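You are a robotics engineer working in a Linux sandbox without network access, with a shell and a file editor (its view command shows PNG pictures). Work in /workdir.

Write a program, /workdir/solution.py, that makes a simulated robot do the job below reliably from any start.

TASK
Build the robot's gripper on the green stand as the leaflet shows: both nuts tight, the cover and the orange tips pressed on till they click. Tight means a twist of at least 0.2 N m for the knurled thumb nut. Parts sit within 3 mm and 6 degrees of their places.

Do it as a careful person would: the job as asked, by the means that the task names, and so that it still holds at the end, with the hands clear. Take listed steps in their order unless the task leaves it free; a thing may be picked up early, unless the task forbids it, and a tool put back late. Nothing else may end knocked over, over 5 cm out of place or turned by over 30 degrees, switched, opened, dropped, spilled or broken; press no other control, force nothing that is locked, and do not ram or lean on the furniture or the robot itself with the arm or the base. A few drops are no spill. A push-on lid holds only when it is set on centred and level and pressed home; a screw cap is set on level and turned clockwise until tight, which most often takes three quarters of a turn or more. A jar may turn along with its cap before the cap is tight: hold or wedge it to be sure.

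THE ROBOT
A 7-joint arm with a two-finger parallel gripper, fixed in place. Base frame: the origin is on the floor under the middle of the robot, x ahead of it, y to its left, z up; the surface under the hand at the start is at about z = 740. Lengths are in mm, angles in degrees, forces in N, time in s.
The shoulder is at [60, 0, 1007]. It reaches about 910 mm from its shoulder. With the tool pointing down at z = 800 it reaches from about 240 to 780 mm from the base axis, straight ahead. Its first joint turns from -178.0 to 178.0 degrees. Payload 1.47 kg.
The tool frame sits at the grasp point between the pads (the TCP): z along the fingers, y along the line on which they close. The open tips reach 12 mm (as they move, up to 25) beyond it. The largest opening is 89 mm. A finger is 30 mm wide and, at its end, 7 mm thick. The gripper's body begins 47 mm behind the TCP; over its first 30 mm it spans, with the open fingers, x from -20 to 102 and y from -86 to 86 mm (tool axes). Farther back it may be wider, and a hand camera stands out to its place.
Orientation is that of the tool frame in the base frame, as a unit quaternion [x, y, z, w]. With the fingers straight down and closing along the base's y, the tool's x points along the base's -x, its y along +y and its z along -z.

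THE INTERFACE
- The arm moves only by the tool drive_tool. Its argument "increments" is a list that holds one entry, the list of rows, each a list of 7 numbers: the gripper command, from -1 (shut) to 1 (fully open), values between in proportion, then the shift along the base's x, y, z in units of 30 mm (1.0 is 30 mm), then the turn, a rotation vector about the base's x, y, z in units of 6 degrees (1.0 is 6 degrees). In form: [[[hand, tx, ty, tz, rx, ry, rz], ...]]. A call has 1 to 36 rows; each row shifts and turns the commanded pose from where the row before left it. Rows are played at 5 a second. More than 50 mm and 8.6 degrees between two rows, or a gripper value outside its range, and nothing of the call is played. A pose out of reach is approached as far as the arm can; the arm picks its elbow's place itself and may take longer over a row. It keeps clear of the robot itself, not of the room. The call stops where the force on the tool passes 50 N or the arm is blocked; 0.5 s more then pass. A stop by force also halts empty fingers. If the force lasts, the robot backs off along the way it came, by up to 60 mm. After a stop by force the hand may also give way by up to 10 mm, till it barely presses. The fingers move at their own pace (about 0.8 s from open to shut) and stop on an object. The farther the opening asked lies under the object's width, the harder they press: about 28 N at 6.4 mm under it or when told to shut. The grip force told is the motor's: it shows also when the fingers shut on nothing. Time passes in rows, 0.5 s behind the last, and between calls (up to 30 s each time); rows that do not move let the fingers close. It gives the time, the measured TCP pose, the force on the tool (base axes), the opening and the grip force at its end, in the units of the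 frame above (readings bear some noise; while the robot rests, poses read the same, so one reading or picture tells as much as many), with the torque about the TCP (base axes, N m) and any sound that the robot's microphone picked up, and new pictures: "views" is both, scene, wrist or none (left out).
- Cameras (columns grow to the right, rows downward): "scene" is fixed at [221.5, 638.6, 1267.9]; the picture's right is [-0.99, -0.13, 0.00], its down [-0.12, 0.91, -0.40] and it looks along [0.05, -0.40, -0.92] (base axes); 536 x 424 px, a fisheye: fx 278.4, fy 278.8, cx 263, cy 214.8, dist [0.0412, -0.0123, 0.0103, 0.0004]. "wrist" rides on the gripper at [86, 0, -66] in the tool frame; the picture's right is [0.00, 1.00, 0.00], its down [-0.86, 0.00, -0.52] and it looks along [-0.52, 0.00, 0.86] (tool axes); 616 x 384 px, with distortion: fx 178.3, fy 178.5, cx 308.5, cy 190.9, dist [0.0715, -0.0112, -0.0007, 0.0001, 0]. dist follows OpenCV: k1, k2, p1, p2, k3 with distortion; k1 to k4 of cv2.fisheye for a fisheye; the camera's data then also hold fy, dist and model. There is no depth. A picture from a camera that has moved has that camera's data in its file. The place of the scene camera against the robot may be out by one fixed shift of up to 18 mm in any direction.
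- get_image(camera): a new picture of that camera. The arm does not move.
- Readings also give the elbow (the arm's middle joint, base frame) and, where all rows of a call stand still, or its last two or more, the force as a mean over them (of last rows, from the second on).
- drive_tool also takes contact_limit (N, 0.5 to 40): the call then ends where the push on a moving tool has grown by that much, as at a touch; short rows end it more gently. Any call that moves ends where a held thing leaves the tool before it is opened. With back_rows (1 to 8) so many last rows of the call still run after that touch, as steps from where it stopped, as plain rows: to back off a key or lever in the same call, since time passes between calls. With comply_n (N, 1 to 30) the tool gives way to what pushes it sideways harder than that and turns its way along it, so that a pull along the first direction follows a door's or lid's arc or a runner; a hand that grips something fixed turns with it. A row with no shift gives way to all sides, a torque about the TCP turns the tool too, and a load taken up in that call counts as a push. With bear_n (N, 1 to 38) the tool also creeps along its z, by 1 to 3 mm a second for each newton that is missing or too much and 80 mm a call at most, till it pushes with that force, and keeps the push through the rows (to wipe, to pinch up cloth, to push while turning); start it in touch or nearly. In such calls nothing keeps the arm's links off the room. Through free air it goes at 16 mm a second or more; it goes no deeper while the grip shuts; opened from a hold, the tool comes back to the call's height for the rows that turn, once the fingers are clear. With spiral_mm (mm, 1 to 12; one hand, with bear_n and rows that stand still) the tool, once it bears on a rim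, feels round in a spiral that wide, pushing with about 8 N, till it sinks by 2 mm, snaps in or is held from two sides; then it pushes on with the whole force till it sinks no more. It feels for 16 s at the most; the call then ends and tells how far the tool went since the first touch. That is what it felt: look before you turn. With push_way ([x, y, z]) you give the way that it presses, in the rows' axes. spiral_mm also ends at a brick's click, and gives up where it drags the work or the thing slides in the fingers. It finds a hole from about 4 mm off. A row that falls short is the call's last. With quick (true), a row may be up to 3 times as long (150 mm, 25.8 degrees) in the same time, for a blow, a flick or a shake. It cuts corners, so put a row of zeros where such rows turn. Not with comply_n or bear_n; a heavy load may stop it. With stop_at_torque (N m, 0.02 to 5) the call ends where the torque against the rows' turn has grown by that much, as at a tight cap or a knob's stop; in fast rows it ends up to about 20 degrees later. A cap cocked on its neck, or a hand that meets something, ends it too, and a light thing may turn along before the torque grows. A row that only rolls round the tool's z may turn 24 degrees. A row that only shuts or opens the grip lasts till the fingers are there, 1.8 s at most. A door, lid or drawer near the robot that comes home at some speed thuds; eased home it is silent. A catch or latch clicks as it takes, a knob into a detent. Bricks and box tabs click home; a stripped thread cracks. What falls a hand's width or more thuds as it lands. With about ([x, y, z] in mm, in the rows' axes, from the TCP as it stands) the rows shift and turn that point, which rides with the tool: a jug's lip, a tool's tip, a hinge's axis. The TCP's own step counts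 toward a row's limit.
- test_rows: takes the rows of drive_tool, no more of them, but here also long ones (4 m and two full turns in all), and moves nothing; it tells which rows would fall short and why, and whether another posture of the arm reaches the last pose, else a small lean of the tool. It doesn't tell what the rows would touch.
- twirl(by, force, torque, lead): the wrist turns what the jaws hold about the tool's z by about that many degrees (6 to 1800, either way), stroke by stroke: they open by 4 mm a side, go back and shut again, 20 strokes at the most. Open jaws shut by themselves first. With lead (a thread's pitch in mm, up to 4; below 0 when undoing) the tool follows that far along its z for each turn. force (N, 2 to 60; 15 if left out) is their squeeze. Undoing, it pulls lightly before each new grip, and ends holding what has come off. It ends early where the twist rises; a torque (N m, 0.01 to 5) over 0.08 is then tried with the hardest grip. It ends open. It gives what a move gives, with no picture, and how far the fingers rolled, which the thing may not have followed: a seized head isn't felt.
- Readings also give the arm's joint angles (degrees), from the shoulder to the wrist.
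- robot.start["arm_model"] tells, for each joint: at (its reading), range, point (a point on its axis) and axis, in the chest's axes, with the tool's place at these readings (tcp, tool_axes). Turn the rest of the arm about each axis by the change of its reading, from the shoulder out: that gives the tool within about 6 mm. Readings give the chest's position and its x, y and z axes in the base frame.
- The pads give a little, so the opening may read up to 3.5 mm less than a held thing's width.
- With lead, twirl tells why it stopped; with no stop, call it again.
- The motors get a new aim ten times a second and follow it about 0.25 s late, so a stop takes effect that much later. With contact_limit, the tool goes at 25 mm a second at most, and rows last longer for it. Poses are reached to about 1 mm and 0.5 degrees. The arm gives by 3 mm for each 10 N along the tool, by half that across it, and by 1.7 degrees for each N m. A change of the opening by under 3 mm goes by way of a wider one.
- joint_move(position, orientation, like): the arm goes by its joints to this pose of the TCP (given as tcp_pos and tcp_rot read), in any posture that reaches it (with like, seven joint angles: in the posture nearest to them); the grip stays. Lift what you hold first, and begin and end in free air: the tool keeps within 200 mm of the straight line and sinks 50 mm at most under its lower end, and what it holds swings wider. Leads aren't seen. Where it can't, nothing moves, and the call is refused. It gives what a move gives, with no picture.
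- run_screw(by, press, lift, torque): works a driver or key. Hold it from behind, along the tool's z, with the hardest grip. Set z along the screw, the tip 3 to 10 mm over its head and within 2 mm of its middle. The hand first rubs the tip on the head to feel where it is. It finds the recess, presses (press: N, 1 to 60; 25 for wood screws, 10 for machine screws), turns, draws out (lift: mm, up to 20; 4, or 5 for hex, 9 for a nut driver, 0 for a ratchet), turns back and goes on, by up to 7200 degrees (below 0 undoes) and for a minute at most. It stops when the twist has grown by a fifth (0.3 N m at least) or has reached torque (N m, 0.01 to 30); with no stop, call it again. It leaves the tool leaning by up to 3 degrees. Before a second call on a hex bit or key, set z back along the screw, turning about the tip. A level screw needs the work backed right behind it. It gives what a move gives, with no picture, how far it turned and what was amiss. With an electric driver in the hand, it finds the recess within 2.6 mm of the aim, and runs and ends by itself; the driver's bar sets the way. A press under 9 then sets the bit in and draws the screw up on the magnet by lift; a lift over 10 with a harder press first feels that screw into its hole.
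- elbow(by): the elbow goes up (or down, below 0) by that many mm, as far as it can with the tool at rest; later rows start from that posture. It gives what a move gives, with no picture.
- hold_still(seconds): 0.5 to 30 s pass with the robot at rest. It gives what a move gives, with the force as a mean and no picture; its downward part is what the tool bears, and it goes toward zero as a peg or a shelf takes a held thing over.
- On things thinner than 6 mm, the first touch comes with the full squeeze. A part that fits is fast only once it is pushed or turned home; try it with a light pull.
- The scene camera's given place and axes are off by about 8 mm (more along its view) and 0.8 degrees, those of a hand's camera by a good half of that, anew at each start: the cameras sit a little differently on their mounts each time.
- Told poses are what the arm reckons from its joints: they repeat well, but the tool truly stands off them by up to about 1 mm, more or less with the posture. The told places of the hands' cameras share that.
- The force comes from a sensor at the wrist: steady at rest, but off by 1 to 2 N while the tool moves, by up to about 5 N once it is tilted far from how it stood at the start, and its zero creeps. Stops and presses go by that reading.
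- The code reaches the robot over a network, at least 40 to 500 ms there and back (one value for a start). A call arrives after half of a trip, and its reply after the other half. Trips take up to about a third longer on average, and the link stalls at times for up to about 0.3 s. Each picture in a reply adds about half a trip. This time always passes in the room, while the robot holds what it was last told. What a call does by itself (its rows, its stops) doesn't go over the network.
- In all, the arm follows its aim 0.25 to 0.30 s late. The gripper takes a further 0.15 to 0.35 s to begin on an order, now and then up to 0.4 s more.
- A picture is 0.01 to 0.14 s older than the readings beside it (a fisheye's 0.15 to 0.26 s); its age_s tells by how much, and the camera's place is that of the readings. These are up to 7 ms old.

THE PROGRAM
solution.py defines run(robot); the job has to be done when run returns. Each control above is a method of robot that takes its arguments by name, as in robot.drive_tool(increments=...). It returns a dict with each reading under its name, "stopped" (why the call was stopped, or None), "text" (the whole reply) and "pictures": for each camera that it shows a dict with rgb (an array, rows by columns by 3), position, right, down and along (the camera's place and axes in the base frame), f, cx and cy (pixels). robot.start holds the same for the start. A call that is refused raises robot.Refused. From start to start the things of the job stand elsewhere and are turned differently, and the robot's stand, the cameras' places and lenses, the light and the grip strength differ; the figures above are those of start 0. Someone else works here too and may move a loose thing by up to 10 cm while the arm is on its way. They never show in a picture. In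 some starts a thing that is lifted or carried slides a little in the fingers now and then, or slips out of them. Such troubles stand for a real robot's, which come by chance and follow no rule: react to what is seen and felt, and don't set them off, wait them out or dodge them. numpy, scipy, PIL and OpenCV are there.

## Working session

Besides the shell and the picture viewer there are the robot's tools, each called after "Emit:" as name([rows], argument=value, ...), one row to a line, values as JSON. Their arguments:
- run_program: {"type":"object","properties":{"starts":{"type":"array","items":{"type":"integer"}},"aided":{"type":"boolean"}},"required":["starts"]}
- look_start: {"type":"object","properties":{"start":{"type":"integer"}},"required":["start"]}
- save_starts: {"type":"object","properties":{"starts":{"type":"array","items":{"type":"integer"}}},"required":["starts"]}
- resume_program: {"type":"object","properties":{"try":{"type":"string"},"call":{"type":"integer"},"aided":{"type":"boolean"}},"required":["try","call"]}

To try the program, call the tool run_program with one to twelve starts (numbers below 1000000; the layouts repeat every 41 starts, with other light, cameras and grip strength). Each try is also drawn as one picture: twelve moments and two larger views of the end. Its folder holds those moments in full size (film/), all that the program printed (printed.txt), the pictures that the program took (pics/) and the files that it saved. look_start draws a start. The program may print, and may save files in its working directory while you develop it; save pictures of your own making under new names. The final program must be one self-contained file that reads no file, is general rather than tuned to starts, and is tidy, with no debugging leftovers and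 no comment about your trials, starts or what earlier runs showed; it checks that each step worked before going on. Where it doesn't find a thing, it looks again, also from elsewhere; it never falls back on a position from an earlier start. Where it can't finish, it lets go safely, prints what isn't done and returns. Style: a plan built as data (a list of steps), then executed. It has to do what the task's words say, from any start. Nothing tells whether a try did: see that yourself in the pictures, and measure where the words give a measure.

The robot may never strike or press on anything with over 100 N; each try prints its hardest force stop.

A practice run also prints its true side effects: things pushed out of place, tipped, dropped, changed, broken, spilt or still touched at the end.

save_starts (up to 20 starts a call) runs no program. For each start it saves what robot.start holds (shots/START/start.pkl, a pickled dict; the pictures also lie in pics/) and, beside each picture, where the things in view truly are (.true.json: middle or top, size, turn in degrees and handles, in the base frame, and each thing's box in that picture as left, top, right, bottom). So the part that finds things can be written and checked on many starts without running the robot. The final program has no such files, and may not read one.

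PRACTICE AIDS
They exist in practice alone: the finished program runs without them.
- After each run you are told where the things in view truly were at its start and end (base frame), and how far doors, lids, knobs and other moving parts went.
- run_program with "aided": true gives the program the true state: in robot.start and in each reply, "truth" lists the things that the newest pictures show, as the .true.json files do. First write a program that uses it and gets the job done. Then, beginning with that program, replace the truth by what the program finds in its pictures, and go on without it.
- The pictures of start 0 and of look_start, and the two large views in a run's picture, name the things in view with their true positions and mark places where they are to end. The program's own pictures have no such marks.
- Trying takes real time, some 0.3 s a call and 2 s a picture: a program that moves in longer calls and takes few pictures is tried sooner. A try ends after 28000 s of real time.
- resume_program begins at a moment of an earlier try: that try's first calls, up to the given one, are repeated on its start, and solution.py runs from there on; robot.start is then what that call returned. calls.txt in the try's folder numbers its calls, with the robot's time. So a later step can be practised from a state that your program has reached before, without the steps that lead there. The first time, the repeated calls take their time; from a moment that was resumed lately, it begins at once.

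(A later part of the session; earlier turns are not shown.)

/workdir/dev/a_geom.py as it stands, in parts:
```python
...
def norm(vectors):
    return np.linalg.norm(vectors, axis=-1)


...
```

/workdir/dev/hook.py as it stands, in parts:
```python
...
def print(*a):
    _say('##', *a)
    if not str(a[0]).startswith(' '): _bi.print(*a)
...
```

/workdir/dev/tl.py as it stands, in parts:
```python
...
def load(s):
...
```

Emit:
run_program(starts=[40,193,194,195,196,197,198,199,200,201,202,203], aided=false)

```text
start 40: the program ran to its end; ended at 1148 s after 521 calls; force stops 0; side effects: none; picture: runs/028_start40/film.png
truly, at the start (base frame, mm): brass centring ring middle [56.0, 737.0, 754.0], turned -33.0 degrees; steel dowel pin middle [145.0, 669.0, 762.0], turned 62.0 degrees; steel dowel pin middle [187.0, 647.0, 762.0], turned 62.0 degrees; black gripper housing middle [6.0, 582.0, 764.0], turned -36.0 degrees; brass pinion middle [144.0, 559.0, 747.0], turned 139.0 degrees; toothed steel jaw middle [278.0, 409.0, 762.0], turned 127.0 degrees; aluminium gripper finger middle [520.0, 435.0, 771.0], turned -2.0 degrees; toothed steel jaw middle [468.0, 184.0, 762.0], turned 47.0 degrees; aluminium gripper finger middle [471.0, 464.0, 771.0], turned -154.0 degrees; blue gripper cover middle [484.0, 312.0, 756.0], turned -40.0 degrees; knurled thumb nut middle [253.0, 619.0, 758.0], turned -165.0 degrees; orange grip tip middle [211.0, 382.0, 751.0], turned 114.0 degrees; knurled thumb nut middle [226.0, 706.0, 758.0], turned 160.0 degrees; orange grip tip middle [345.0, 347.0, 751.0], turned 126.0 degrees; dowel block middle [166.0, 658.0, 748.0], turned -28.0 degrees
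truly, at the end (base frame, mm): black gripper housing middle [332.0, 501.0, 793.0], turned -45.0 degrees; aluminium gripper finger middle [358.0, 475.0, 852.0], turned 135.0 degrees; aluminium gripper finger middle [307.0, 527.0, 852.0], turned -45.0 degrees; blue gripper cover middle [332.0, 501.0, 814.0], turned 135.0 degrees; knurled thumb nut middle [272.0, 561.0, 798.0], turned -106.0 degrees; orange grip tip middle [312.0, 522.0, 880.0], turned 135.0 degrees; knurled thumb nut middle [393.0, 440.0, 798.0], turned -146.0 degrees; orange grip tip middle [354.0, 480.0, 880.0], turned 135.0 degrees; dowel block middle [166.0, 658.0, 748.0], turned -28.0 degrees; cover rest middle [484.0, 312.0, 746.0], turned -40.0 degrees; gripper leaflet middle [505.0, 673.0, 873.0], turned -45.0 degrees
The dowel pin is in its place.
The dowel pin is in its place.
The centring ring is in its place.
The housing is in its place.
The thumb nut is in its place and tight.
The thumb nut is in its place and tight.
The pinion is in its place.
The jaw is in its place.
The jaw is in its place.
The cover is in its place and has clicked.
The finger is in its place.
The finger is in its place.
Setback: the orange tip slipped out of the fingers.
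The orange tip is in its place and has clicked.
Setback: the orange tip slipped out of the fingers.
The orange tip is in its place and has clicked.
The gripper is built.

start 193: the program ran to its end; ended at 1299 s after 508 calls; force stops 0; side effects: none; picture: runs/028_start193/film.png
truly, at the start (base frame, mm): brass centring ring middle [236.0, 591.0, 754.0], turned 115.0 degrees; steel dowel pin middle [77.0, 597.0, 762.0], turned 10.0 degrees; steel dowel pin middle [86.0, 550.0, 762.0], turned 10.0 degrees; black gripper housing middle [209.0, 786.0, 764.0], turned 34.0 degrees; brass pinion middle [441.0, 132.0, 747.0], turned -19.0 degrees; toothed steel jaw middle [107.0, 407.0, 762.0], turned -177.0 degrees; aluminium gripper finger middle [549.0, 63.0, 771.0], turned 100.0 degrees; toothed steel jaw middle [367.0, 523.0, 762.0], turned 87.0 degrees; aluminium gripper finger middle [187.0, 450.0, 771.0], turned 37.0 degrees; blue gripper cover middle [520.0, 247.0, 756.0], turned -46.0 degrees; knurled thumb nut middle [143.0, 640.0, 758.0], turned 113.0 degrees; orange grip tip middle [448.0, 319.0, 751.0], turned 132.0 degrees; knurled thumb nut middle [34.0, 450.0, 758.0], turned 28.0 degrees; orange grip tip middle [639.0, 239.0, 751.0], turned -166.0 degrees; dowel block middle [82.0, 573.0, 748.0], turned -80.0 degrees; cover rest middle [520.0, 247.0, 746.0], turned -46.0 degrees
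truly, at the end (base frame, mm): black gripper housing middle [333.0, 430.0, 793.0], turned 135.0 degrees; aluminium gripper finger middle [359.0, 405.0, 852.0], turned 135.0 degrees; aluminium gripper finger middle [307.0, 457.0, 852.0], turned -45.0 degrees; blue gripper cover middle [333.0, 430.0, 814.0], turned 135.0 degrees; knurled thumb nut middle [393.0, 370.0, 798.0], turned 169.0 degrees; orange grip tip middle [312.0, 452.0, 880.0], turned -45.0 degrees; knurled thumb nut middle [272.0, 490.0, 798.0], turned 67.0 degrees; orange grip tip middle [355.0, 410.0, 880.0], turned -45.0 degrees; dowel block middle [82.0, 573.0, 748.0], turned -80.0 degrees; cover rest middle [520.0, 247.0, 746.0], turned -46.0 degrees; gripper leaflet middle [543.0, 565.0, 873.0], turned -44.0 degrees
The dowel pin is in its place.
The dowel pin is in its place.
The centring ring is in its place.
The housing is in its place.
Setback: the thumb nut is not between the fingers as it should be.
The thumb nut is in its place and tight.
The thumb nut is in its place and tight.
The pinion is in its place.
The jaw is in its place.
The jaw is in its place.
The cover is in its place and has clicked.
The finger is in its place.
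The finger is in its place.
The orange tip is in its place and has clicked.
The orange tip is in its place and has clicked.
The gripper is built.

start 194: the program ran to its end; ended at 1084 s after 469 calls; force stops 0; side effects: none; picture: runs/028_start194/film.png
truly, at the start (base frame, mm): brass centring ring middle [290.0, 283.0, 754.0], turned -65.0 degrees; steel dowel pin middle [507.0, 400.0, 762.0], turned -4.0 degrees; steel dowel pin middle [503.0, 352.0, 762.0], turned -4.0 degrees; black gripper housing middle [368.0, 247.0, 764.0], turned -100.0 degrees; brass pinion middle [583.0, -51.0, 747.0], turned 130.0 degrees; toothed steel jaw middle [355.0, 2.0, 762.0], turned 137.0 degrees; aluminium gripper finger middle [594.0, -249.0, 771.0], turned 111.0 degrees; toothed steel jaw middle [318.0, -88.0, 762.0], turned -2.0 degrees; aluminium gripper finger middle [473.0, -172.0, 771.0], turned 40.0 degrees; blue gripper cover middle [385.0, -199.0, 756.0], turned -81.0 degrees; knurled thumb nut middle [550.0, 249.0, 758.0], turned -123.0 degrees; orange grip tip middle [426.0, -79.0, 751.0], turned -154.0 degrees; knurled thumb nut middle [555.0, 58.0, 758.0], turned -107.0 degrees; orange grip tip middle [589.0, 138.0, 751.0], turned 3.0 degrees; gripper leaflet middle [724.0, 94.0, 873.0], turned -88.0 degrees; cover rest middle [385.0, -199.0, 746.0], turned -81.0 degrees
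truly, at the end (base frame, mm): black gripper housing middle [490.0, 69.0, 793.0], turned -90.0 degrees; aluminium gripper finger middle [490.0, 34.0, 852.0], turned 90.0 degrees; aluminium gripper finger middle [490.0, 105.0, 852.0], turned -90.0 degrees; blue gripper cover middle [490.0, 69.0, 814.0], turned 90.0 degrees; knurled thumb nut middle [489.0, 154.0, 798.0], turned -70.0 degrees; orange grip tip middle [490.0, 40.0, 880.0], turned -89.0 degrees; knurled thumb nut middle [489.0, -16.0, 798.0], turned -170.0 degrees; orange grip tip middle [490.0, 99.0, 880.0], turned -90.0 degrees; cover rest middle [385.0, -199.0, 746.0], turned -81.0 degrees; gripper leaflet middle [724.0, 94.0, 873.0], turned -88.0 degrees; dowel block middle [506.0, 375.0, 748.0], turned -93.0 degrees
Setback: the dowel pin slipped out of the fingers.
The dowel pin is in its place.
The dowel pin is in its place.
The centring ring is in its place.
The housing is in its place.
The thumb nut is in its place and tight.
Setback: the thumb nut slipped out of the fingers.
The thumb nut is in its place and tight.
The pinion is in its place.
The jaw is in its place.
The jaw is in its place.
The cover is in its place and has clicked.
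The finger is in its place.
The finger is in its place.
The orange tip is in its place and has clicked.
The orange tip is in its place and has clicked.
The gripper is built.

start 195: the program ran to its end; ended at 1236 s after 538 calls; force stops 0; side effects: none; picture: runs/028_start195/film.png
truly, at the start (base frame, mm): brass centring ring middle [99.0, 564.0, 754.0], turned 172.0 degrees; steel dowel pin middle [208.0, 660.0, 762.0], turned 46.0 degrees; steel dowel pin middle [242.0, 627.0, 762.0], turned 46.0 degrees; black gripper housing middle [279.0, 459.0, 764.0], turned -71.0 degrees; brass pinion middle [483.0, 307.0, 747.0], turned 17.0 degrees; toothed steel jaw middle [336.0, 646.0, 762.0], turned -117.0 degrees; aluminium gripper finger middle [609.0, 41.0, 771.0], turned 149.0 degrees; toothed steel jaw middle [429.0, 263.0, 762.0], turned 43.0 degrees; aluminium gripper finger middle [684.0, 376.0, 771.0], turned -95.0 degrees; blue gripper cover middle [614.0, 253.0, 756.0], turned -29.0 degrees; knurled thumb nut middle [102.0, 650.0, 758.0], turned 94.0 degrees; orange grip tip middle [445.0, 577.0, 751.0], turned -93.0 degrees; knurled thumb nut middle [309.0, 715.0, 758.0], turned 5.0 degrees; orange grip tip middle [518.0, 155.0, 751.0], turned -86.0 degrees; dowel block middle [225.0, 643.0, 748.0], turned -44.0 degrees
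truly, at the end (base frame, mm): black gripper housing middle [439.0, 466.0, 793.0], turned -45.0 degrees; aluminium gripper finger middle [464.0, 441.0, 852.0], turned 134.0 degrees; aluminium gripper finger middle [414.0, 491.0, 852.0], turned -45.0 degrees; blue gripper cover middle [439.0, 466.0, 814.0], turned 135.0 degrees; knurled thumb nut middle [378.0, 525.0, 798.0], turned -105.0 degrees; orange grip tip middle [418.0, 487.0, 880.0], turned -45.0 degrees; knurled thumb nut middle [499.0, 405.0, 798.0], turned -69.0 degrees; orange grip tip middle [460.0, 445.0, 880.0], turned -45.0 degrees; dowel block middle [225.0, 643.0, 748.0], turned -44.0 degrees; cover rest middle [614.0, 253.0, 746.0], turned -29.0 degrees; gripper leaflet middle [573.0, 663.0, 873.0], turned -48.0 degrees
The dowel pin is in its place.
Setback: the dowel pin slipped out of the fingers.
The dowel pin is in its place.
The centring ring is in its place.
The housing is in its place.
Setback: the thumb nut slipped out of the fingers.
The thumb nut is in its place and tight.
The thumb nut is in its place and tight.
The pinion is in its place.
The jaw is in its place.
The jaw is in its place.
The cover is in its place and has clicked.
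The finger is in its place.
The finger is in its place.
The orange tip is in its place and has clicked.
The orange tip is in its place and has clicked.
The gripper is built.

start 196: the program ran to its end; ended at 1193 s after 528 calls; force stops 0; side effects: none; picture: runs/028_start196/film.png
truly, at the start (base frame, mm): brass centring ring middle [312.0, 770.0, 754.0], turned -56.0 degrees; steel dowel pin middle [190.0, 639.0, 762.0], turned 36.0 degrees; steel dowel pin middle [219.0, 601.0, 762.0], turned 36.0 degrees; black gripper housing middle [6.0, 534.0, 764.0], turned 159.0 degrees; brass pinion middle [421.0, 311.0, 747.0], turned -48.0 degrees; toothed steel jaw middle [278.0, 338.0, 762.0], turned -74.0 degrees; aluminium gripper finger middle [351.0, 134.0, 771.0], turned -55.0 degrees; toothed steel jaw middle [178.0, 448.0, 762.0], turned -167.0 degrees; aluminium gripper finger middle [558.0, 295.0, 771.0], turned -57.0 degrees; blue gripper cover middle [477.0, 202.0, 756.0], turned -24.0 degrees; knurled thumb nut middle [153.0, 592.0, 758.0], turned -139.0 degrees; orange grip tip middle [441.0, 75.0, 751.0], turned 166.0 degrees; knurled thumb nut middle [165.0, 773.0, 758.0], turned -104.0 degrees; orange grip tip middle [382.0, 289.0, 751.0], turned 126.0 degrees; dowel block middle [205.0, 620.0, 748.0], turned -54.0 degrees; gripper leaflet middle [479.0, 577.0, 873.0], turned -45.0 degrees
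truly, at the end (base frame, mm): black gripper housing middle [333.0, 430.0, 793.0], turned 135.0 degrees; aluminium gripper finger middle [358.0, 405.0, 852.0], turned 134.0 degrees; aluminium gripper finger middle [307.0, 456.0, 852.0], turned -45.0 degrees; blue gripper cover middle [333.0, 430.0, 814.0], turned 135.0 degrees; knurled thumb nut middle [272.0, 490.0, 798.0], turned -84.0 degrees; orange grip tip middle [354.0, 409.0, 880.0], turned -45.0 degrees; knurled thumb nut middle [393.0, 370.0, 798.0], turned -49.0 degrees; orange grip tip middle [311.0, 452.0, 880.0], turned -45.0 degrees; gripper leaflet middle [488.0, 573.0, 873.0], turned -46.0 degrees; cover rest middle [477.0, 202.0, 746.0], turned -24.0 degrees; dowel block middle [205.0, 620.0, 748.0], turned -54.0 degrees
The dowel pin is in its place.
The dowel pin is in its place.
Setback: the fingers met something on the way to the centring ring.
Setback: the fingers met something on the way to the centring ring.
The centring ring is in its place.
The housing is in its place.
The thumb nut is in its place and tight.
The thumb nut is in its place and tight.
The pinion is in its place.
The jaw is in its place.
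The jaw is in its place.
The cover is in its place and has clicked.
The finger is in its place.
The finger is in its place.
The orange tip is in its place and has clicked.
The orange tip is in its place and has clicked.
The gripper is built.

start 197: the program ran to its end; ended at 1031 s after 431 calls; force stops 0; side effects: none; picture: runs/028_start197/film.png
truly, at the start (base frame, mm): brass centring ring middle [299.0, 671.0, 754.0], turned -23.0 degrees; steel dowel pin middle [230.0, 635.0, 762.0], turned 25.0 degrees; steel dowel pin middle [250.0, 592.0, 762.0], turned 25.0 degrees; black gripper housing middle [118.0, 571.0, 764.0], turned 155.0 degrees; brass pinion middle [604.0, 416.0, 747.0], turned -51.0 degrees; toothed steel jaw middle [351.0, 410.0, 762.0], turned -47.0 degrees; aluminium gripper finger middle [508.0, 236.0, 771.0], turned 83.0 degrees; toothed steel jaw middle [414.0, 354.0, 762.0], turned 64.0 degrees; aluminium gripper finger middle [652.0, 341.0, 771.0], turned 26.0 degrees; blue gripper cover middle [578.0, 279.0, 756.0], turned -58.0 degrees; knurled thumb nut middle [365.0, 613.0, 758.0], turned -37.0 degrees; orange grip tip middle [609.0, 77.0, 751.0], turned 111.0 degrees; knurled thumb nut middle [554.0, 483.0, 758.0], turned 143.0 degrees; orange grip tip middle [466.0, 170.0, 751.0], turned -78.0 degrees; dowel block middle [240.0, 613.0, 748.0], turned -65.0 degrees
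truly, at the end (base frame, mm): black gripper housing middle [438.0, 466.0, 793.0], turned 135.0 degrees; aluminium gripper finger middle [413.0, 492.0, 852.0], turned -45.0 degrees; aluminium gripper finger middle [464.0, 441.0, 852.0], turned 134.0 degrees; blue gripper cover middle [438.0, 466.0, 814.0], turned 135.0 degrees; knurled thumb nut middle [378.0, 525.0, 798.0], turned 31.0 degrees; orange grip tip middle [459.0, 445.0, 881.0], turned -45.0 degrees; knurled thumb nut middle [499.0, 405.0, 798.0], turned 83.0 degrees; orange grip tip middle [417.0, 488.0, 880.0], turned -46.0 degrees; cover rest middle [578.0, 279.0, 746.0], turned -58.0 degrees; dowel block middle [239.0, 613.0, 748.0], turned -65.0 degrees; gripper leaflet middle [611.0, 638.0, 873.0], turned -45.0 degrees
The dowel pin is in its place.
The dowel pin is in its place.
The centring ring is in its place.
The housing is in its place.
The thumb nut is in its place and tight.
The thumb nut is in its place and tight.
The pinion is in its place.
The jaw is in its place.
The jaw is in its place.
The cover is in its place and has clicked.
The finger is in its place.
The finger is in its place.
The orange tip is in its place and has clicked.
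The orange tip is in its place and has clicked.
The gripper is built.

start 198: the program ran to its end; ended at 1289 s after 515 calls; force stops 0; side effects: none; picture: runs/028_start198/film.png
truly, at the start (base frame, mm): brass centring ring middle [638.0, 440.0, 754.0], turned -176.0 degrees; steel dowel pin middle [433.0, 361.0, 762.0], turned 1.0 degrees; steel dowel pin middle [434.0, 313.0, 762.0], turned 1.0 degrees; black gripper housing middle [345.0, 315.0, 764.0], turned -81.0 degrees; brass pinion middle [539.0, -135.0, 747.0], turned 78.0 degrees; toothed steel jaw middle [305.0, -36.0, 762.0], turned 27.0 degrees; aluminium gripper finger middle [412.0, 16.0, 771.0], turned -18.0 degrees; toothed steel jaw middle [334.0, -265.0, 762.0], turned -118.0 degrees; aluminium gripper finger middle [576.0, -200.0, 771.0], turned 149.0 degrees; blue gripper cover middle [442.0, -176.0, 756.0], turned -122.0 degrees; knurled thumb nut middle [592.0, 343.0, 758.0], turned -11.0 degrees; orange grip tip middle [376.0, -60.0, 751.0], turned -78.0 degrees; knurled thumb nut middle [505.0, 357.0, 758.0], turned -141.0 degrees; orange grip tip middle [517.0, -73.0, 751.0], turned -87.0 degrees; cover rest middle [442.0, -176.0, 746.0], turned -122.0 degrees; gripper leaflet middle [733.0, 69.0, 873.0], turned -90.0 degrees
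truly, at the end (base frame, mm): black gripper housing middle [489.0, 69.0, 793.0], turned -90.0 degrees; aluminium gripper finger middle [490.0, 106.0, 852.0], turned -90.0 degrees; aluminium gripper finger middle [490.0, 34.0, 852.0], turned 90.0 degrees; blue gripper cover middle [489.0, 69.0, 814.0], turned -90.0 degrees; knurled thumb nut middle [489.0, -16.0, 798.0], turned -106.0 degrees; orange grip tip middle [490.0, 40.0, 880.0], turned 90.0 degrees; knurled thumb nut middle [489.0, 154.0, 798.0], turned -98.0 degrees; orange grip tip middle [490.0, 100.0, 880.0], turned 90.0 degrees; cover rest middle [442.0, -176.0, 746.0], turned -122.0 degrees; dowel block middle [433.0, 337.0, 748.0], turned -89.0 degrees; gripper leaflet middle [733.0, 69.0, 873.0], turned -90.0 degrees
The dowel pin is in its place.
The dowel pin is in its place.
Setback: the centring ring slipped out of the fingers.
Setback: the centring ring has slid in the fingers.
The centring ring is in its place.
The housing is in its place.
The thumb nut is in its place and tight.
The thumb nut is in its place and tight.
The pinion is in its place.
The jaw is in its place.
The jaw is in its place.
The cover is in its place and has clicked.
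The finger is in its place.
The finger is in its place.
The orange tip is in its place and has clicked.
The orange tip is in its place and has clicked.
The gripper is built.

start 199: the program ran to its end; ended at 1035 s after 431 calls; force stops 0; side effects: none; picture: runs/028_start199/film.png
truly, at the start (base frame, mm): brass centring ring middle [229.0, 646.0, 754.0], turned -132.0 degrees; steel dowel pin middle [179.0, 526.0, 762.0], turned 78.0 degrees; steel dowel pin middle [226.0, 516.0, 762.0], turned 78.0 degrees; black gripper housing middle [129.0, 414.0, 764.0], turned -47.0 degrees; brass pinion middle [6.0, 504.0, 747.0], turned 44.0 degrees; toothed steel jaw middle [353.0, 257.0, 762.0], turned -70.0 degrees; aluminium gripper finger middle [690.0, 315.0, 771.0], turned 96.0 degrees; toothed steel jaw middle [593.0, 95.0, 762.0], turned -151.0 degrees; aluminium gripper finger middle [434.0, 43.0, 771.0], turned -1.0 degrees; blue gripper cover middle [503.0, 213.0, 756.0], turned -28.0 degrees; knurled thumb nut middle [394.0, 462.0, 758.0], turned -111.0 degrees; orange grip tip middle [538.0, 364.0, 751.0], turned -161.0 degrees; knurled thumb nut middle [461.0, 448.0, 758.0], turned -24.0 degrees; orange grip tip middle [441.0, 111.0, 751.0], turned 15.0 degrees; cover rest middle [503.0, 213.0, 746.0], turned -28.0 degrees; bare collet chuck middle [665.0, 55.0, 789.0], turned -52.0 degrees
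truly, at the end (base frame, mm): black gripper housing middle [368.0, 395.0, 793.0], turned -45.0 degrees; aluminium gripper finger middle [342.0, 421.0, 852.0], turned -45.0 degrees; aluminium gripper finger middle [394.0, 370.0, 852.0], turned 135.0 degrees; blue gripper cover middle [368.0, 395.0, 814.0], turned 135.0 degrees; knurled thumb nut middle [308.0, 455.0, 798.0], turned -42.0 degrees; orange grip tip middle [346.0, 417.0, 880.0], turned 135.0 degrees; knurled thumb nut middle [428.0, 334.0, 798.0], turned -148.0 degrees; orange grip tip middle [390.0, 374.0, 880.0], turned 135.0 degrees; dowel block middle [202.0, 521.0, 748.0], turned -12.0 degrees; cover rest middle [503.0, 213.0, 746.0], turned -28.0 degrees; gripper leaflet middle [543.0, 558.0, 873.0], turned -45.0 degrees
The dowel pin is in its place.
The dowel pin is in its place.
The centring ring is in its place.
The housing is in its place.
The thumb nut is in its place and tight.
The thumb nut is in its place and tight.
The pinion is in its place.
The jaw is in its place.
The jaw is in its place.
The cover is in its place and has clicked.
The finger is in its place.
The finger is in its place.
The orange tip is in its place and has clicked.
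Setback: the orange tip is not between the fingers as it should be.
The orange tip is in its place and has clicked.
The gripper is built.

start 200: the program ran to its end; ended at 1039 s after 443 calls; force stops 0; side effects: none; picture: runs/028_start200/film.png
truly, at the start (base frame, mm): brass centring ring middle [411.0, 462.0, 754.0], turned -152.0 degrees; steel dowel pin middle [134.0, 608.0, 762.0], turned 81.0 degrees; steel dowel pin middle [182.0, 601.0, 762.0], turned 81.0 degrees; black gripper housing middle [45.0, 516.0, 764.0], turned -48.0 degrees; brass pinion middle [389.0, 256.0, 747.0], turned -118.0 degrees; toothed steel jaw middle [241.0, 339.0, 762.0], turned 45.0 degrees; aluminium gripper finger middle [367.0, 513.0, 771.0], turned -141.0 degrees; toothed steel jaw middle [370.0, 329.0, 762.0], turned 57.0 degrees; aluminium gripper finger middle [428.0, 104.0, 771.0], turned -121.0 degrees; blue gripper cover middle [363.0, 180.0, 756.0], turned -32.0 degrees; knurled thumb nut middle [-7.0, 468.0, 758.0], turned 6.0 degrees; orange grip tip middle [625.0, 237.0, 751.0], turned -128.0 degrees; knurled thumb nut middle [126.0, 726.0, 758.0], turned 56.0 degrees; orange grip tip middle [534.0, 299.0, 751.0], turned 29.0 degrees
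truly, at the end (base frame, mm): black gripper housing middle [297.0, 465.0, 793.0], turned -45.0 degrees; aluminium gripper finger middle [271.0, 492.0, 852.0], turned -45.0 degrees; aluminium gripper finger middle [323.0, 440.0, 852.0], turned 135.0 degrees; blue gripper cover middle [297.0, 465.0, 814.0], turned 135.0 degrees; knurled thumb nut middle [237.0, 525.0, 798.0], turned 29.0 degrees; orange grip tip middle [318.0, 445.0, 880.0], turned -45.0 degrees; knurled thumb nut middle [357.0, 405.0, 798.0], turned 95.0 degrees; orange grip tip middle [275.0, 487.0, 880.0], turned 135.0 degrees; dowel block middle [158.0, 605.0, 748.0], turned -9.0 degrees; cover rest middle [363.0, 180.0, 746.0], turned -32.0 degrees; gripper leaflet middle [469.0, 637.0, 873.0], turned -45.0 degrees
The dowel pin is in its place.
The dowel pin is in its place.
The centring ring is in its place.
The housing is in its place.
The thumb nut is in its place and tight.
The thumb nut is in its place and tight.
The pinion is in its place.
The jaw is in its place.
The jaw is in its place.
The cover is in its place and has clicked.
The finger is in its place.
The finger is in its place.
The orange tip is in its place and has clicked.
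The orange tip is in its place and has clicked.
The gripper is built.

start 201: the program ran to its end; ended at 1112 s after 517 calls; force stops 0; side effects: none; picture: runs/028_start201/film.png
truly, at the start (base frame, mm): brass centring ring middle [521.0, 448.0, 754.0], turned 80.0 degrees; steel dowel pin middle [228.0, 680.0, 762.0], turned 65.0 degrees; steel dowel pin middle [271.0, 660.0, 762.0], turned 65.0 degrees; black gripper housing middle [144.0, 583.0, 764.0], turned -46.0 degrees; brass pinion middle [380.0, 433.0, 747.0], turned -76.0 degrees; toothed steel jaw middle [311.0, 412.0, 762.0], turned -133.0 degrees; aluminium gripper finger middle [419.0, 393.0, 771.0], turned -20.0 degrees; toothed steel jaw middle [355.0, 272.0, 762.0], turned -115.0 degrees; aluminium gripper finger middle [615.0, 420.0, 771.0], turned 133.0 degrees; blue gripper cover middle [523.0, 319.0, 756.0], turned -47.0 degrees; knurled thumb nut middle [157.0, 698.0, 758.0], turned -47.0 degrees; orange grip tip middle [602.0, 347.0, 751.0], turned -172.0 degrees; knurled thumb nut middle [116.0, 760.0, 758.0], turned 51.0 degrees; orange grip tip middle [563.0, 187.0, 751.0], turned -109.0 degrees; dowel block middle [249.0, 670.0, 748.0], turned -25.0 degrees
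truly, at the end (base frame, mm): black gripper housing middle [368.0, 536.0, 793.0], turned -45.0 degrees; aluminium gripper finger middle [343.0, 563.0, 852.0], turned -45.0 degrees; aluminium gripper finger middle [393.0, 512.0, 852.0], turned 135.0 degrees; blue gripper cover middle [368.0, 536.0, 814.0], turned 135.0 degrees; knurled thumb nut middle [428.0, 476.0, 798.0], turned 5.0 degrees; orange grip tip middle [347.0, 559.0, 880.0], turned -45.0 degrees; knurled thumb nut middle [308.0, 596.0, 798.0], turned 119.0 degrees; orange grip tip middle [389.0, 516.0, 880.0], turned -45.0 degrees; dowel block middle [250.0, 670.0, 748.0], turned -25.0 degrees; cover rest middle [523.0, 319.0, 746.0], turned -47.0 degrees; gripper leaflet middle [602.0, 635.0, 873.0], turned -46.0 degrees
The dowel pin is in its place.
The dowel pin is in its place.
The centring ring is in its place.
The housing is in its place.
The thumb nut is in its place and tight.
The thumb nut is in its place and tight.
The pinion is in its place.
The jaw is in its place.
The jaw is in its place.
Setback: the cover has slid in the fingers.
The cover is in its place and has clicked.
The finger is in its place.
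The finger is in its place.
The orange tip is in its place and has clicked.
The orange tip is in its place and has clicked.
The gripper is built.

start 202: the program ran to its end; ended at 1438 s after 593 calls; force stops 0; side effects: none; picture: runs/028_start202/film.png
truly, at the start (base frame, mm): brass centring ring middle [300.0, 572.0, 754.0], turned 11.0 degrees; steel dowel pin middle [283.0, 708.0, 762.0], turned 19.0 degrees; steel dowel pin middle [299.0, 663.0, 762.0], turned 19.0 degrees; black gripper housing middle [144.0, 573.0, 764.0], turned -32.0 degrees; brass pinion middle [342.0, 272.0, 747.0], turned 5.0 degrees; toothed steel jaw middle [429.0, 331.0, 762.0], turned -128.0 degrees; aluminium gripper finger middle [540.0, 185.0, 771.0], turned -50.0 degrees; toothed steel jaw middle [448.0, 223.0, 762.0], turned -150.0 degrees; aluminium gripper finger middle [641.0, 172.0, 771.0], turned -119.0 degrees; blue gripper cover middle [569.0, 296.0, 756.0], turned -29.0 degrees; knurled thumb nut middle [304.0, 401.0, 758.0], turned 178.0 degrees; orange grip tip middle [558.0, 106.0, 751.0], turned 95.0 degrees; knurled thumb nut middle [263.0, 792.0, 758.0], turned 99.0 degrees; orange grip tip middle [697.0, 424.0, 751.0], turned -178.0 degrees
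truly, at the end (base frame, mm): black gripper housing middle [439.0, 466.0, 793.0], turned -45.0 degrees; aluminium gripper finger middle [413.0, 491.0, 852.0], turned -45.0 degrees; aluminium gripper finger middle [464.0, 441.0, 852.0], turned 135.0 degrees; blue gripper cover middle [439.0, 466.0, 814.0], turned 135.0 degrees; knurled thumb nut middle [378.0, 525.0, 798.0], turned -110.0 degrees; orange grip tip middle [460.0, 445.0, 880.0], turned 135.0 degrees; knurled thumb nut middle [499.0, 405.0, 798.0], turned 22.0 degrees; orange grip tip middle [418.0, 487.0, 880.0], turned -45.0 degrees; cover rest middle [569.0, 296.0, 746.0], turned -29.0 degrees; gripper leaflet middle [550.0, 657.0, 873.0], turned -45.0 degrees; dowel block middle [291.0, 685.0, 748.0], turned -71.0 degrees
The dowel pin is in its place.
The dowel pin is in its place.
The centring ring is in its place.
The housing is in its place.
The thumb nut is in its place and tight.
The thumb nut is in its place and tight.
Setback: the pinion slipped out of the fingers.
Setback: the pinion lay where the hand could not grip it.
The pinion is in its place.
Setback: the jaw is not where it was.
Setback: the jaw slipped out of the fingers.
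The jaw is in its place.
The jaw is in its place.
The cover is in its place and has clicked.
The finger is in its place.
The finger is in its place.
Setback: the orange tip has slid in the fingers.
The orange tip is in its place and has clicked.
The orange tip is in its place and has clicked.
The gripper is built.

start 203: the program ran to its end; ended at 991 s after 451 calls; force stops 0; side effects: none; picture: runs/028_start203/film.png
truly, at the start (base frame, mm): brass centring ring middle [575.0, 137.0, 754.0], turned -128.0 degrees; steel dowel pin middle [548.0, 460.0, 762.0], turned 25.0 degrees; steel dowel pin middle [568.0, 417.0, 762.0], turned 25.0 degrees; black gripper housing middle [337.0, 337.0, 764.0], turned -103.0 degrees; brass pinion middle [432.0, 303.0, 747.0], turned 92.0 degrees; toothed steel jaw middle [390.0, -13.0, 762.0], turned 132.0 degrees; aluminium gripper finger middle [493.0, -113.0, 771.0], turned -105.0 degrees; toothed steel jaw middle [554.0, -25.0, 762.0], turned 45.0 degrees; aluminium gripper finger middle [323.0, -311.0, 771.0], turned 171.0 degrees; blue gripper cover middle [342.0, -144.0, 756.0], turned -69.0 degrees; knurled thumb nut middle [448.0, 254.0, 758.0], turned -117.0 degrees; orange grip tip middle [391.0, 143.0, 751.0], turned 79.0 degrees; knurled thumb nut middle [547.0, 229.0, 758.0], turned -12.0 degrees; orange grip tip middle [629.0, -215.0, 751.0], turned 44.0 degrees; dowel block middle [558.0, 438.0, 748.0], turned -65.0 degrees; gripper leaflet middle [721.0, 177.0, 873.0], turned -93.0 degrees
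truly, at the end (base frame, mm): black gripper housing middle [489.0, 119.0, 793.0], turned -90.0 degrees; aluminium gripper finger middle [490.0, 156.0, 852.0], turned -90.0 degrees; aluminium gripper finger middle [490.0, 84.0, 852.0], turned 90.0 degrees; blue gripper cover middle [489.0, 119.0, 814.0], turned 90.0 degrees; knurled thumb nut middle [489.0, 34.0, 798.0], turned -108.0 degrees; orange grip tip middle [490.0, 150.0, 880.0], turned 90.0 degrees; knurled thumb nut middle [489.0, 204.0, 798.0], turned 40.0 degrees; orange grip tip middle [490.0, 90.0, 880.0], turned 90.0 degrees; cover rest middle [342.0, -144.0, 746.0], turned -69.0 degrees; gripper leaflet middle [721.0, 177.0, 873.0], turned -93.0 degrees; dowel block middle [558.0, 438.0, 748.0], turned -65.0 degrees
The dowel pin is in its place.
The dowel pin is in its place.
The centring ring is in its place.
The housing is in its place.
The thumb nut is in its place and tight.
The thumb nut is in its place and tight.
The pinion is in its place.
The jaw is in its place.
The jaw is in its place.
The cover is in its place and has clicked.
The finger is in its place.
The finger is in its place.
The orange tip is in its place and has clicked.
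Setback: the orange tip is not between the fingers as it should be.
The orange tip is in its place and has clicked.
The gripper is built.
```

View /workdir/runs/028_start40/film.png

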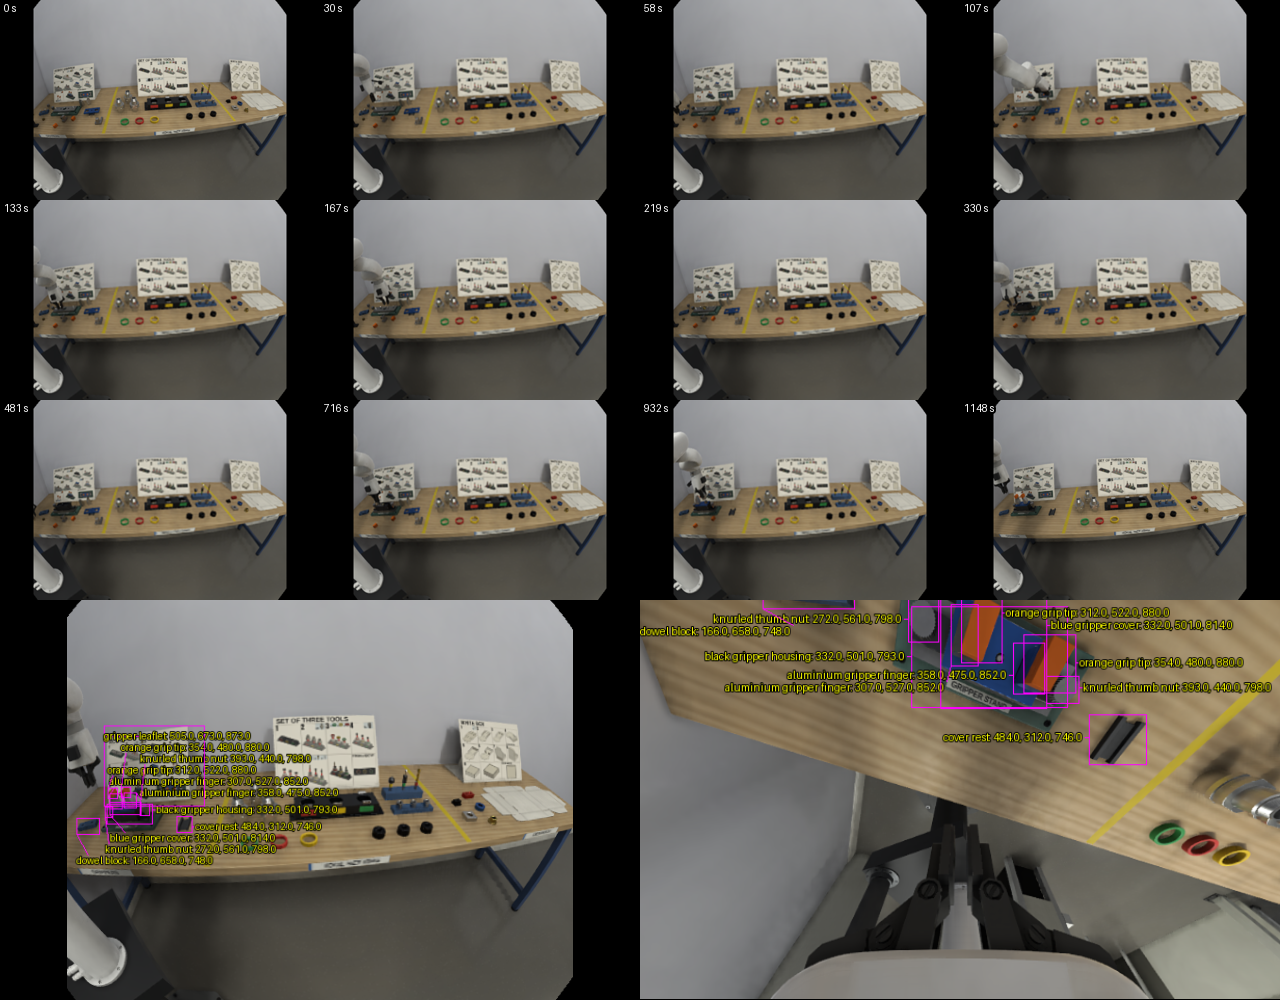

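View /workdir/runs/028_start196/film.png

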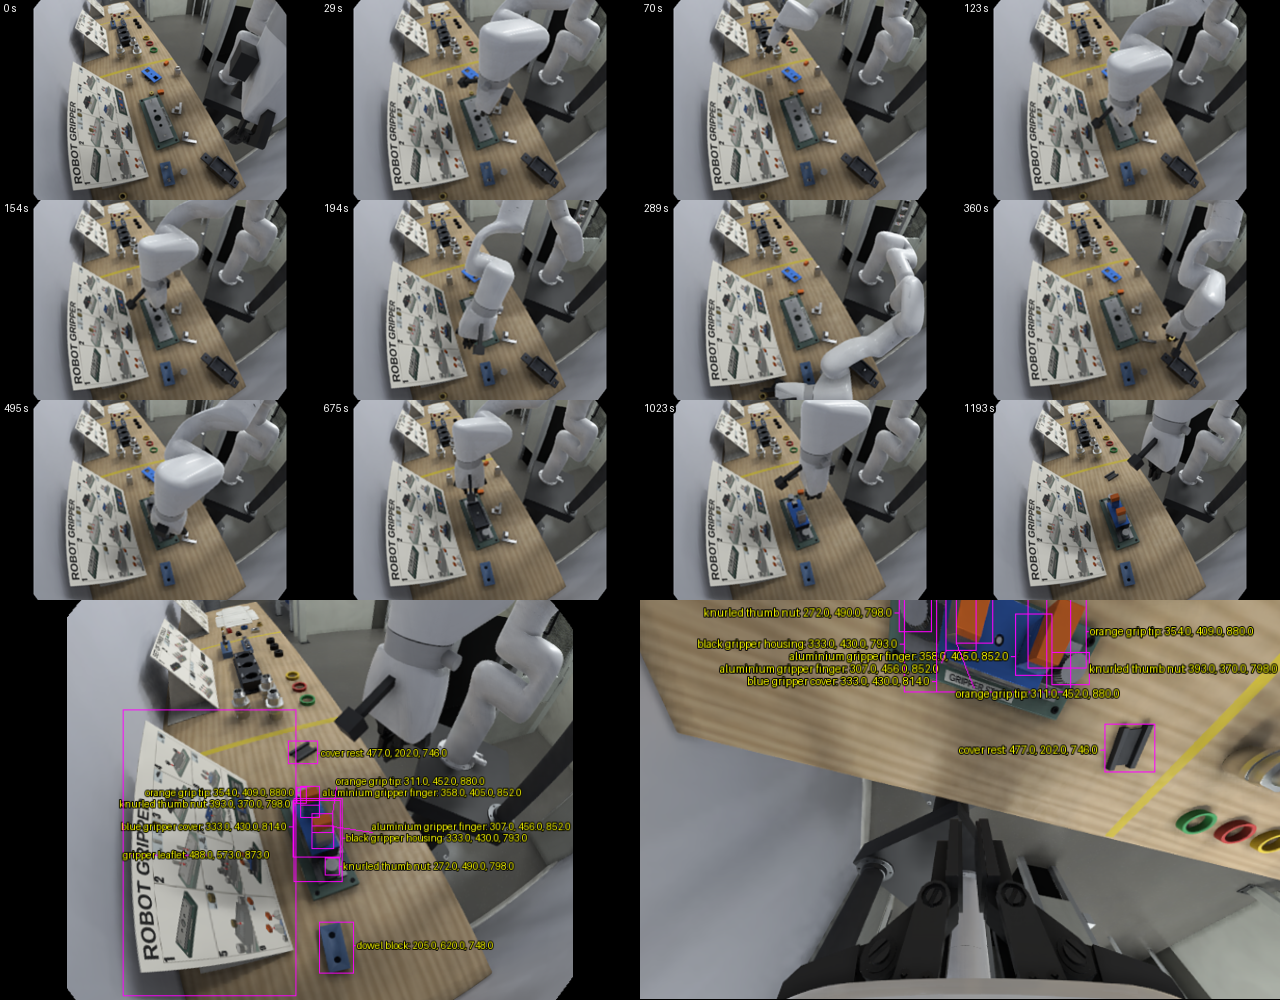

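```bash
cd /workdir; ls runs/028_start196 runs/028_start196/film; ls runs/028_start196/pics | wc -l; ls runs/028_start196/pics | sed -n 1,80p | grep png | tr '\n' ' '; cmp solution.py bak/solution_clean_v28.py && echo same
```

```text
runs/028_start196:
calls.txt
film
film.png
pics
printed.txt
solution.py

runs/028_start196/film:
00_0s.png
01_29s.png
02_70s.png
03_123s.png
04_154s.png
05_194s.png
06_289s.png
07_360s.png
08_495s.png
09_675s.png
10_1023s.png
11_1193s.png
218
000_scene.png 000_wrist.png 003_wrist.png 008_wrist.png 011_wrist.png 014_wrist.png 016_wrist.png 019_wrist.png 021_wrist.png 026_wrist.png 029_wrist.png 033_wrist.png 036_wrist.png 040_wrist.png 043_wrist.png 047_wrist.png 050_wrist.png 054_wrist.png 057_wrist.png 061_wrist.png 064_wrist.png 072_wrist.png 081_wrist.png 085_wrist.png 088_wrist.png 096_wrist.png 103_wrist.png 107_wrist.png 115_wrist.png 119_wrist.png 124_wrist.png 129_wrist.png 135_wrist.png 147_wrist.png 150_wrist.png 154_wrist.png 160_wrist.png 166_wrist.png 170_wrist.png 177_wrist.png same
```

```bash
cd /workdir; cat > tmp/verify.py <<'E'
import numpy as np, json, glob, cv2, sys
# start: housing end, yaw, fingers, cover, nuts, tips, housing start, cover start
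D={
40:((332,501),-45,[(358,475),(307,527)],(332,501),[(272,561),(393,440)],[(312,522),(354,480)],(6,582),(484,312)),
193:((333,430),135,[(359,405),(307,457)],(333,430),[(393,370),(272,490)],[(312,452),(355,410)],(209,786),(520,247)),
194:((490,69),-90,[(490,34),(490,105)],(490,69),[(489,154),(489,-16)],[(490,40),(490,99)],(368,247),(385,-199)),
195:((439,466),-45,[(464,441),(414,491)],(439,466),[(378,525),(499,405)],[(418,487),(460,445)],(279,459),(614,253)),
196:((333,430),135,[(358,405),(307,456)],(333,430),[(272,490),(393,370)],[(354,409),(311,452)],(6,534),(477,202)),
197:((438,466),135,[(413,492),(464,441)],(438,466),[(378,525),(499,405)],[(459,445),(417,488)],(118,571),(578,279)),
198:((489,69),-90,[(490,106),(490,34)],(489,69),[(489,-16),(489,154)],[(490,40),(490,100)],(345,315),(442,-176)),
199:((368,395),-45,[(342,421),(394,370)],(368,395),[(308,455),(428,334)],[(346,417),(390,374)],(129,414),(503,213)),
200:((297,465),-45,[(271,492),(323,440)],(297,465),[(237,525),(357,405)],[(318,445),(275,487)],(45,516),(363,180)),
201:((368,536),-45,[(343,563),(393,512)],(368,536),[(428,476),(308,596)],[(347,559),(389,516)],(144,583),(523,319)),
202:((439,466),-45,[(413,491),(464,441)],(439,466),[(378,525),(499,405)],[(460,445),(418,487)],(144,573),(569,296)),
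203:((489,119),-90,[(490,156),(490,84)],(489,119),[(489,34),(489,204)],[(490,150),(490,90)],(337,337),(342,-144))}
A=[];B=[]
for s,(h,y,F,c,N,T,h0,c0) in D.items():
    u=np.array([np.cos(np.radians(y)),np.sin(np.radians(y))]); ctr=np.mean(N,0)
    e=lambda P,r:max(min(np.linalg.norm(np.array(p)-ctr-k*r*u) for k in(1,-1)) for p in P)
    print(s,'off (mm): housing %.1f cover %.1f fingers %.1f tips %.1f'%(np.linalg.norm(h-ctr),np.linalg.norm(c-ctr),e(F,36),e(T,30)))
    pics=[]
    for f in sorted(glob.glob(f'runs/028_start{s}/pics/*_wrist.png')):
        j=json.load(open(f[:-4]+'.json')); p=np.array(j['position']); a=np.array(j['along'])
        pics.append((f,p,a,j))
    def tcp(q):
        j=q[3]; r=np.array(j['right']); d=np.array(j['down']); a=np.array(j['along'])
        x=-0.86*d-0.52*a; z=-0.52*d+0.86*a
        return q[1]-86*x+66*z
    for out,p0 in((A,h0),(B,c0)):
        i=[k for k,q in enumerate(pics) if k>16 and np.linalg.norm(tcp(q)[:2]-p0)<25 and tcp(q)[2]<800]
        if not i: out.append(np.zeros((256,308,3),np.uint8)); continue
        k=max(k for k in range(i[0]) if np.linalg.norm(tcp(pics[k])[:2]-ctr)<70)
        q=pics[k]; im=cv2.imread(q[0]); j=q[3]
        v=np.array([*ctr,770])-q[1]; px=int(308+178*(v@j['right'])/(v@j['along'])); py=int(191+178*(v@j['down'])/(v@j['along']))
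        px=np.clip(px,154,616-154); py=np.clip(py,128,384-128)
        im=im[py-128:py+128,px-154:px+154].copy(); cv2.putText(im,str(s),(4,18),0,0.6,(0,255,255),2); out.append(im)
for n,o in(('ring',A),('jaws',B)):
    cv2.imwrite(f'tmp/verify_{n}.png',np.vstack([np.hstack(o[i:i+4]) for i in(0,4,8)]))
E
python tmp/verify.py
```

```text
40 off (mm): housing 0.7 cover 0.7 fingers 1.0 tips 0.8
193 off (mm): housing 0.5 cover 0.5 fingers 1.5 tips 1.8
194 off (mm): housing 1.0 cover 1.0 fingers 1.4 tips 1.4
195 off (mm): housing 1.1 cover 1.1 fingers 1.5 tips 1.2
196 off (mm): housing 0.5 cover 0.5 fingers 0.5 tips 0.8
197 off (mm): housing 1.1 cover 1.1 fingers 1.5 tips 1.8
198 off (mm): housing 0.0 cover 0.0 fingers 1.4 tips 1.4
199 off (mm): housing 0.5 cover 0.5 fingers 1.2 tips 1.5
200 off (mm): housing 0.0 cover 0.0 fingers 1.6 tips 1.2
201 off (mm): housing 0.0 cover 0.0 fingers 1.6 tips 1.8
202 off (mm): housing 1.1 cover 1.1 fingers 1.5 tips 1.2
203 off (mm): housing 0.0 cover 0.0 fingers 1.4 tips 1.4
```

View /workdir/tmp/verify_ring.png

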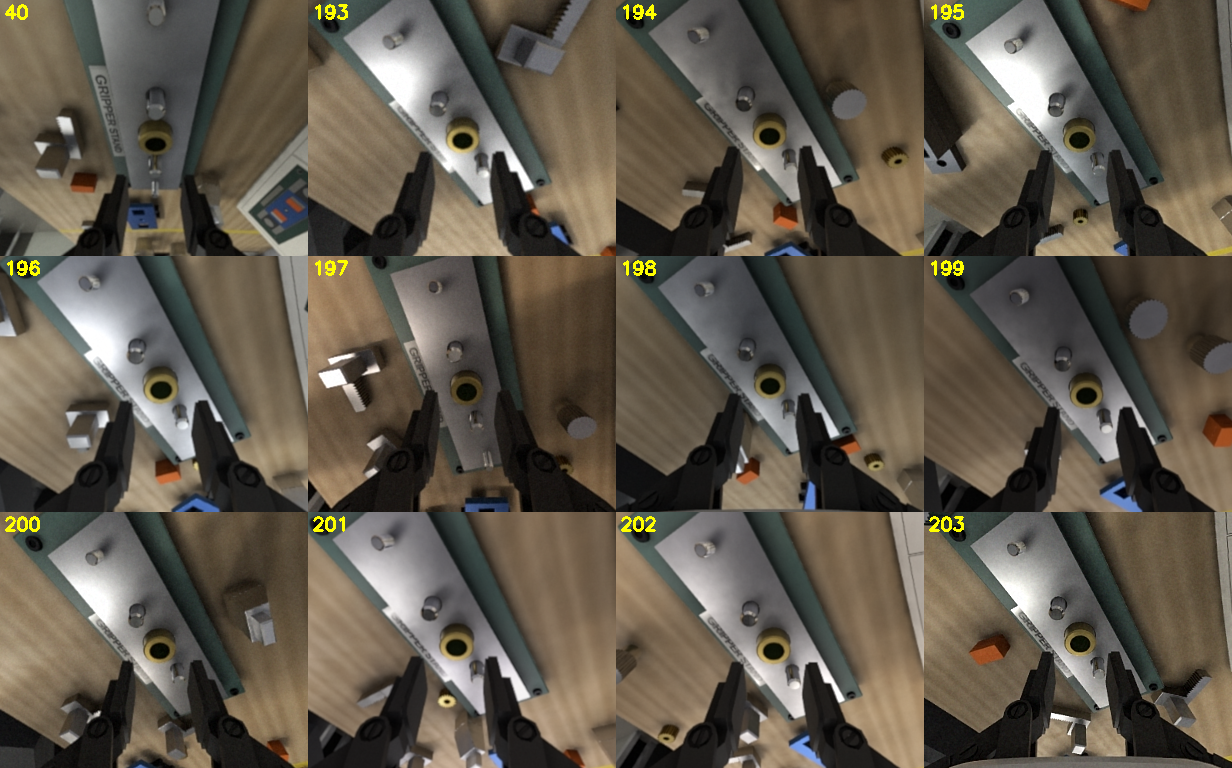

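View /workdir/tmp/verify_jaws.png

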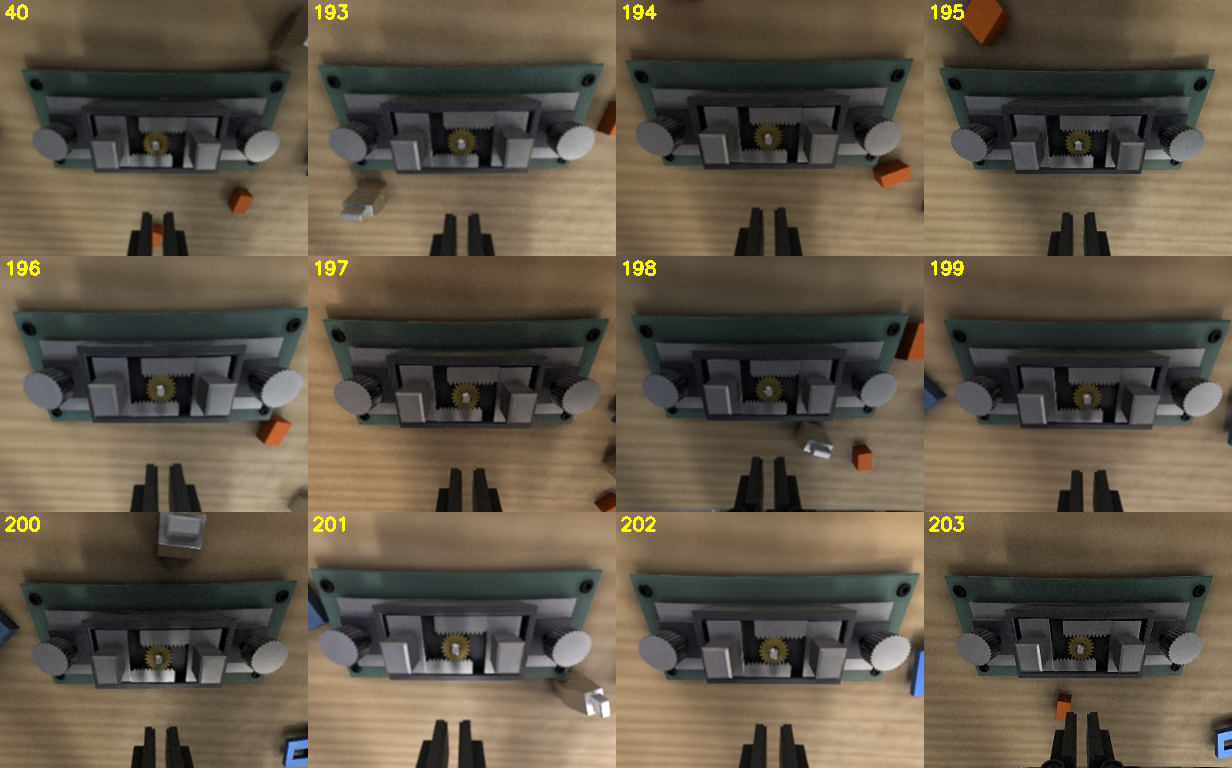

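```bash
cd /workdir; python - <<'E'
import ast,re,collections
src=open('solution.py').read(); t=ast.parse(src)
words=collections.Counter(re.findall(r'[A-Za-z_]\w*',src))
names=set()
for n in ast.walk(t):
    if isinstance(n,(ast.FunctionDef,ast.ClassDef)): names.add(n.name)
    if isinstance(n,ast.Name) and isinstance(n.ctx,ast.Store): names.add(n.id)
    if isinstance(n,ast.Attribute) and isinstance(n.ctx,ast.Store): names.add(n.attr)
    if isinstance(n,ast.alias): names.add(n.asname or n.name)
print('once only:',[n for n in names if words[n]<2])
for f in ast.walk(t):
    if isinstance(f,ast.FunctionDef):
        st={n.id for n in ast.walk(f) if isinstance(n,ast.Name) and isinstance(n.ctx,ast.Store)}|{a.arg for a in f.args.args}
        ld={n.id for n in ast.walk(f) if isinstance(n,ast.Name) and isinstance(n.ctx,ast.Load)}
        u=st-ld-{'_','self'}
        if u: print(f.name,u)
top=[n.name for n in t.body if isinstance(n,(ast.FunctionDef,ast.ClassDef))]
print('dupes',[k for k,v in collections.Counter(top).items() if v>1])
E
grep -n -i "trial\|\bstart [0-9]\|earlier\|debug\|todo\|truth\|practice" solution.py | cut -c1-150; head -3 solution.py; sed -n 1,30p dev/build.py
```

```text
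once only: []
dupes []
524:            trial = nudged(where, pivot, values @ spread)
525:            return np.concatenate([m.misses(trial, m.view.camera.mount) for m in matches])
609:        def trial(values):
613:            return np.concatenate([m.misses(*trial(values)) for m in matches])
615:        where, camera.mount = trial(settle(misses, 9, 0.25 * reach if camera.calibrated else 5))
1277:        earlier = self.rate(kind, sighting.pose, self.backdrop).score
1278:        return replace(sighting, score=sighting.score - min(earlier, SURE) / 2)
1547:            trial = level(*inward * share) @ tool
1548:            if np.isfinite(arm.strain(trial)) and self.bench.clearance(carried(trial, hand_points(8))) > 25:
1549:                return trial
import re
import time
from collections import Counter
import glob,re,sys
parts=[re.sub(r'^from [a-z]_\w+ import \*\n','\n\n',open(f).read()) for f in sorted(glob.glob('/workdir/dev/[a-i]_*.py'))]
s=''.join(parts)
if 'dev' in sys.argv: s+='\n\n'+open('/workdir/dev/hook.py').read()
open('/workdir/solution.py','w').write(s)
```

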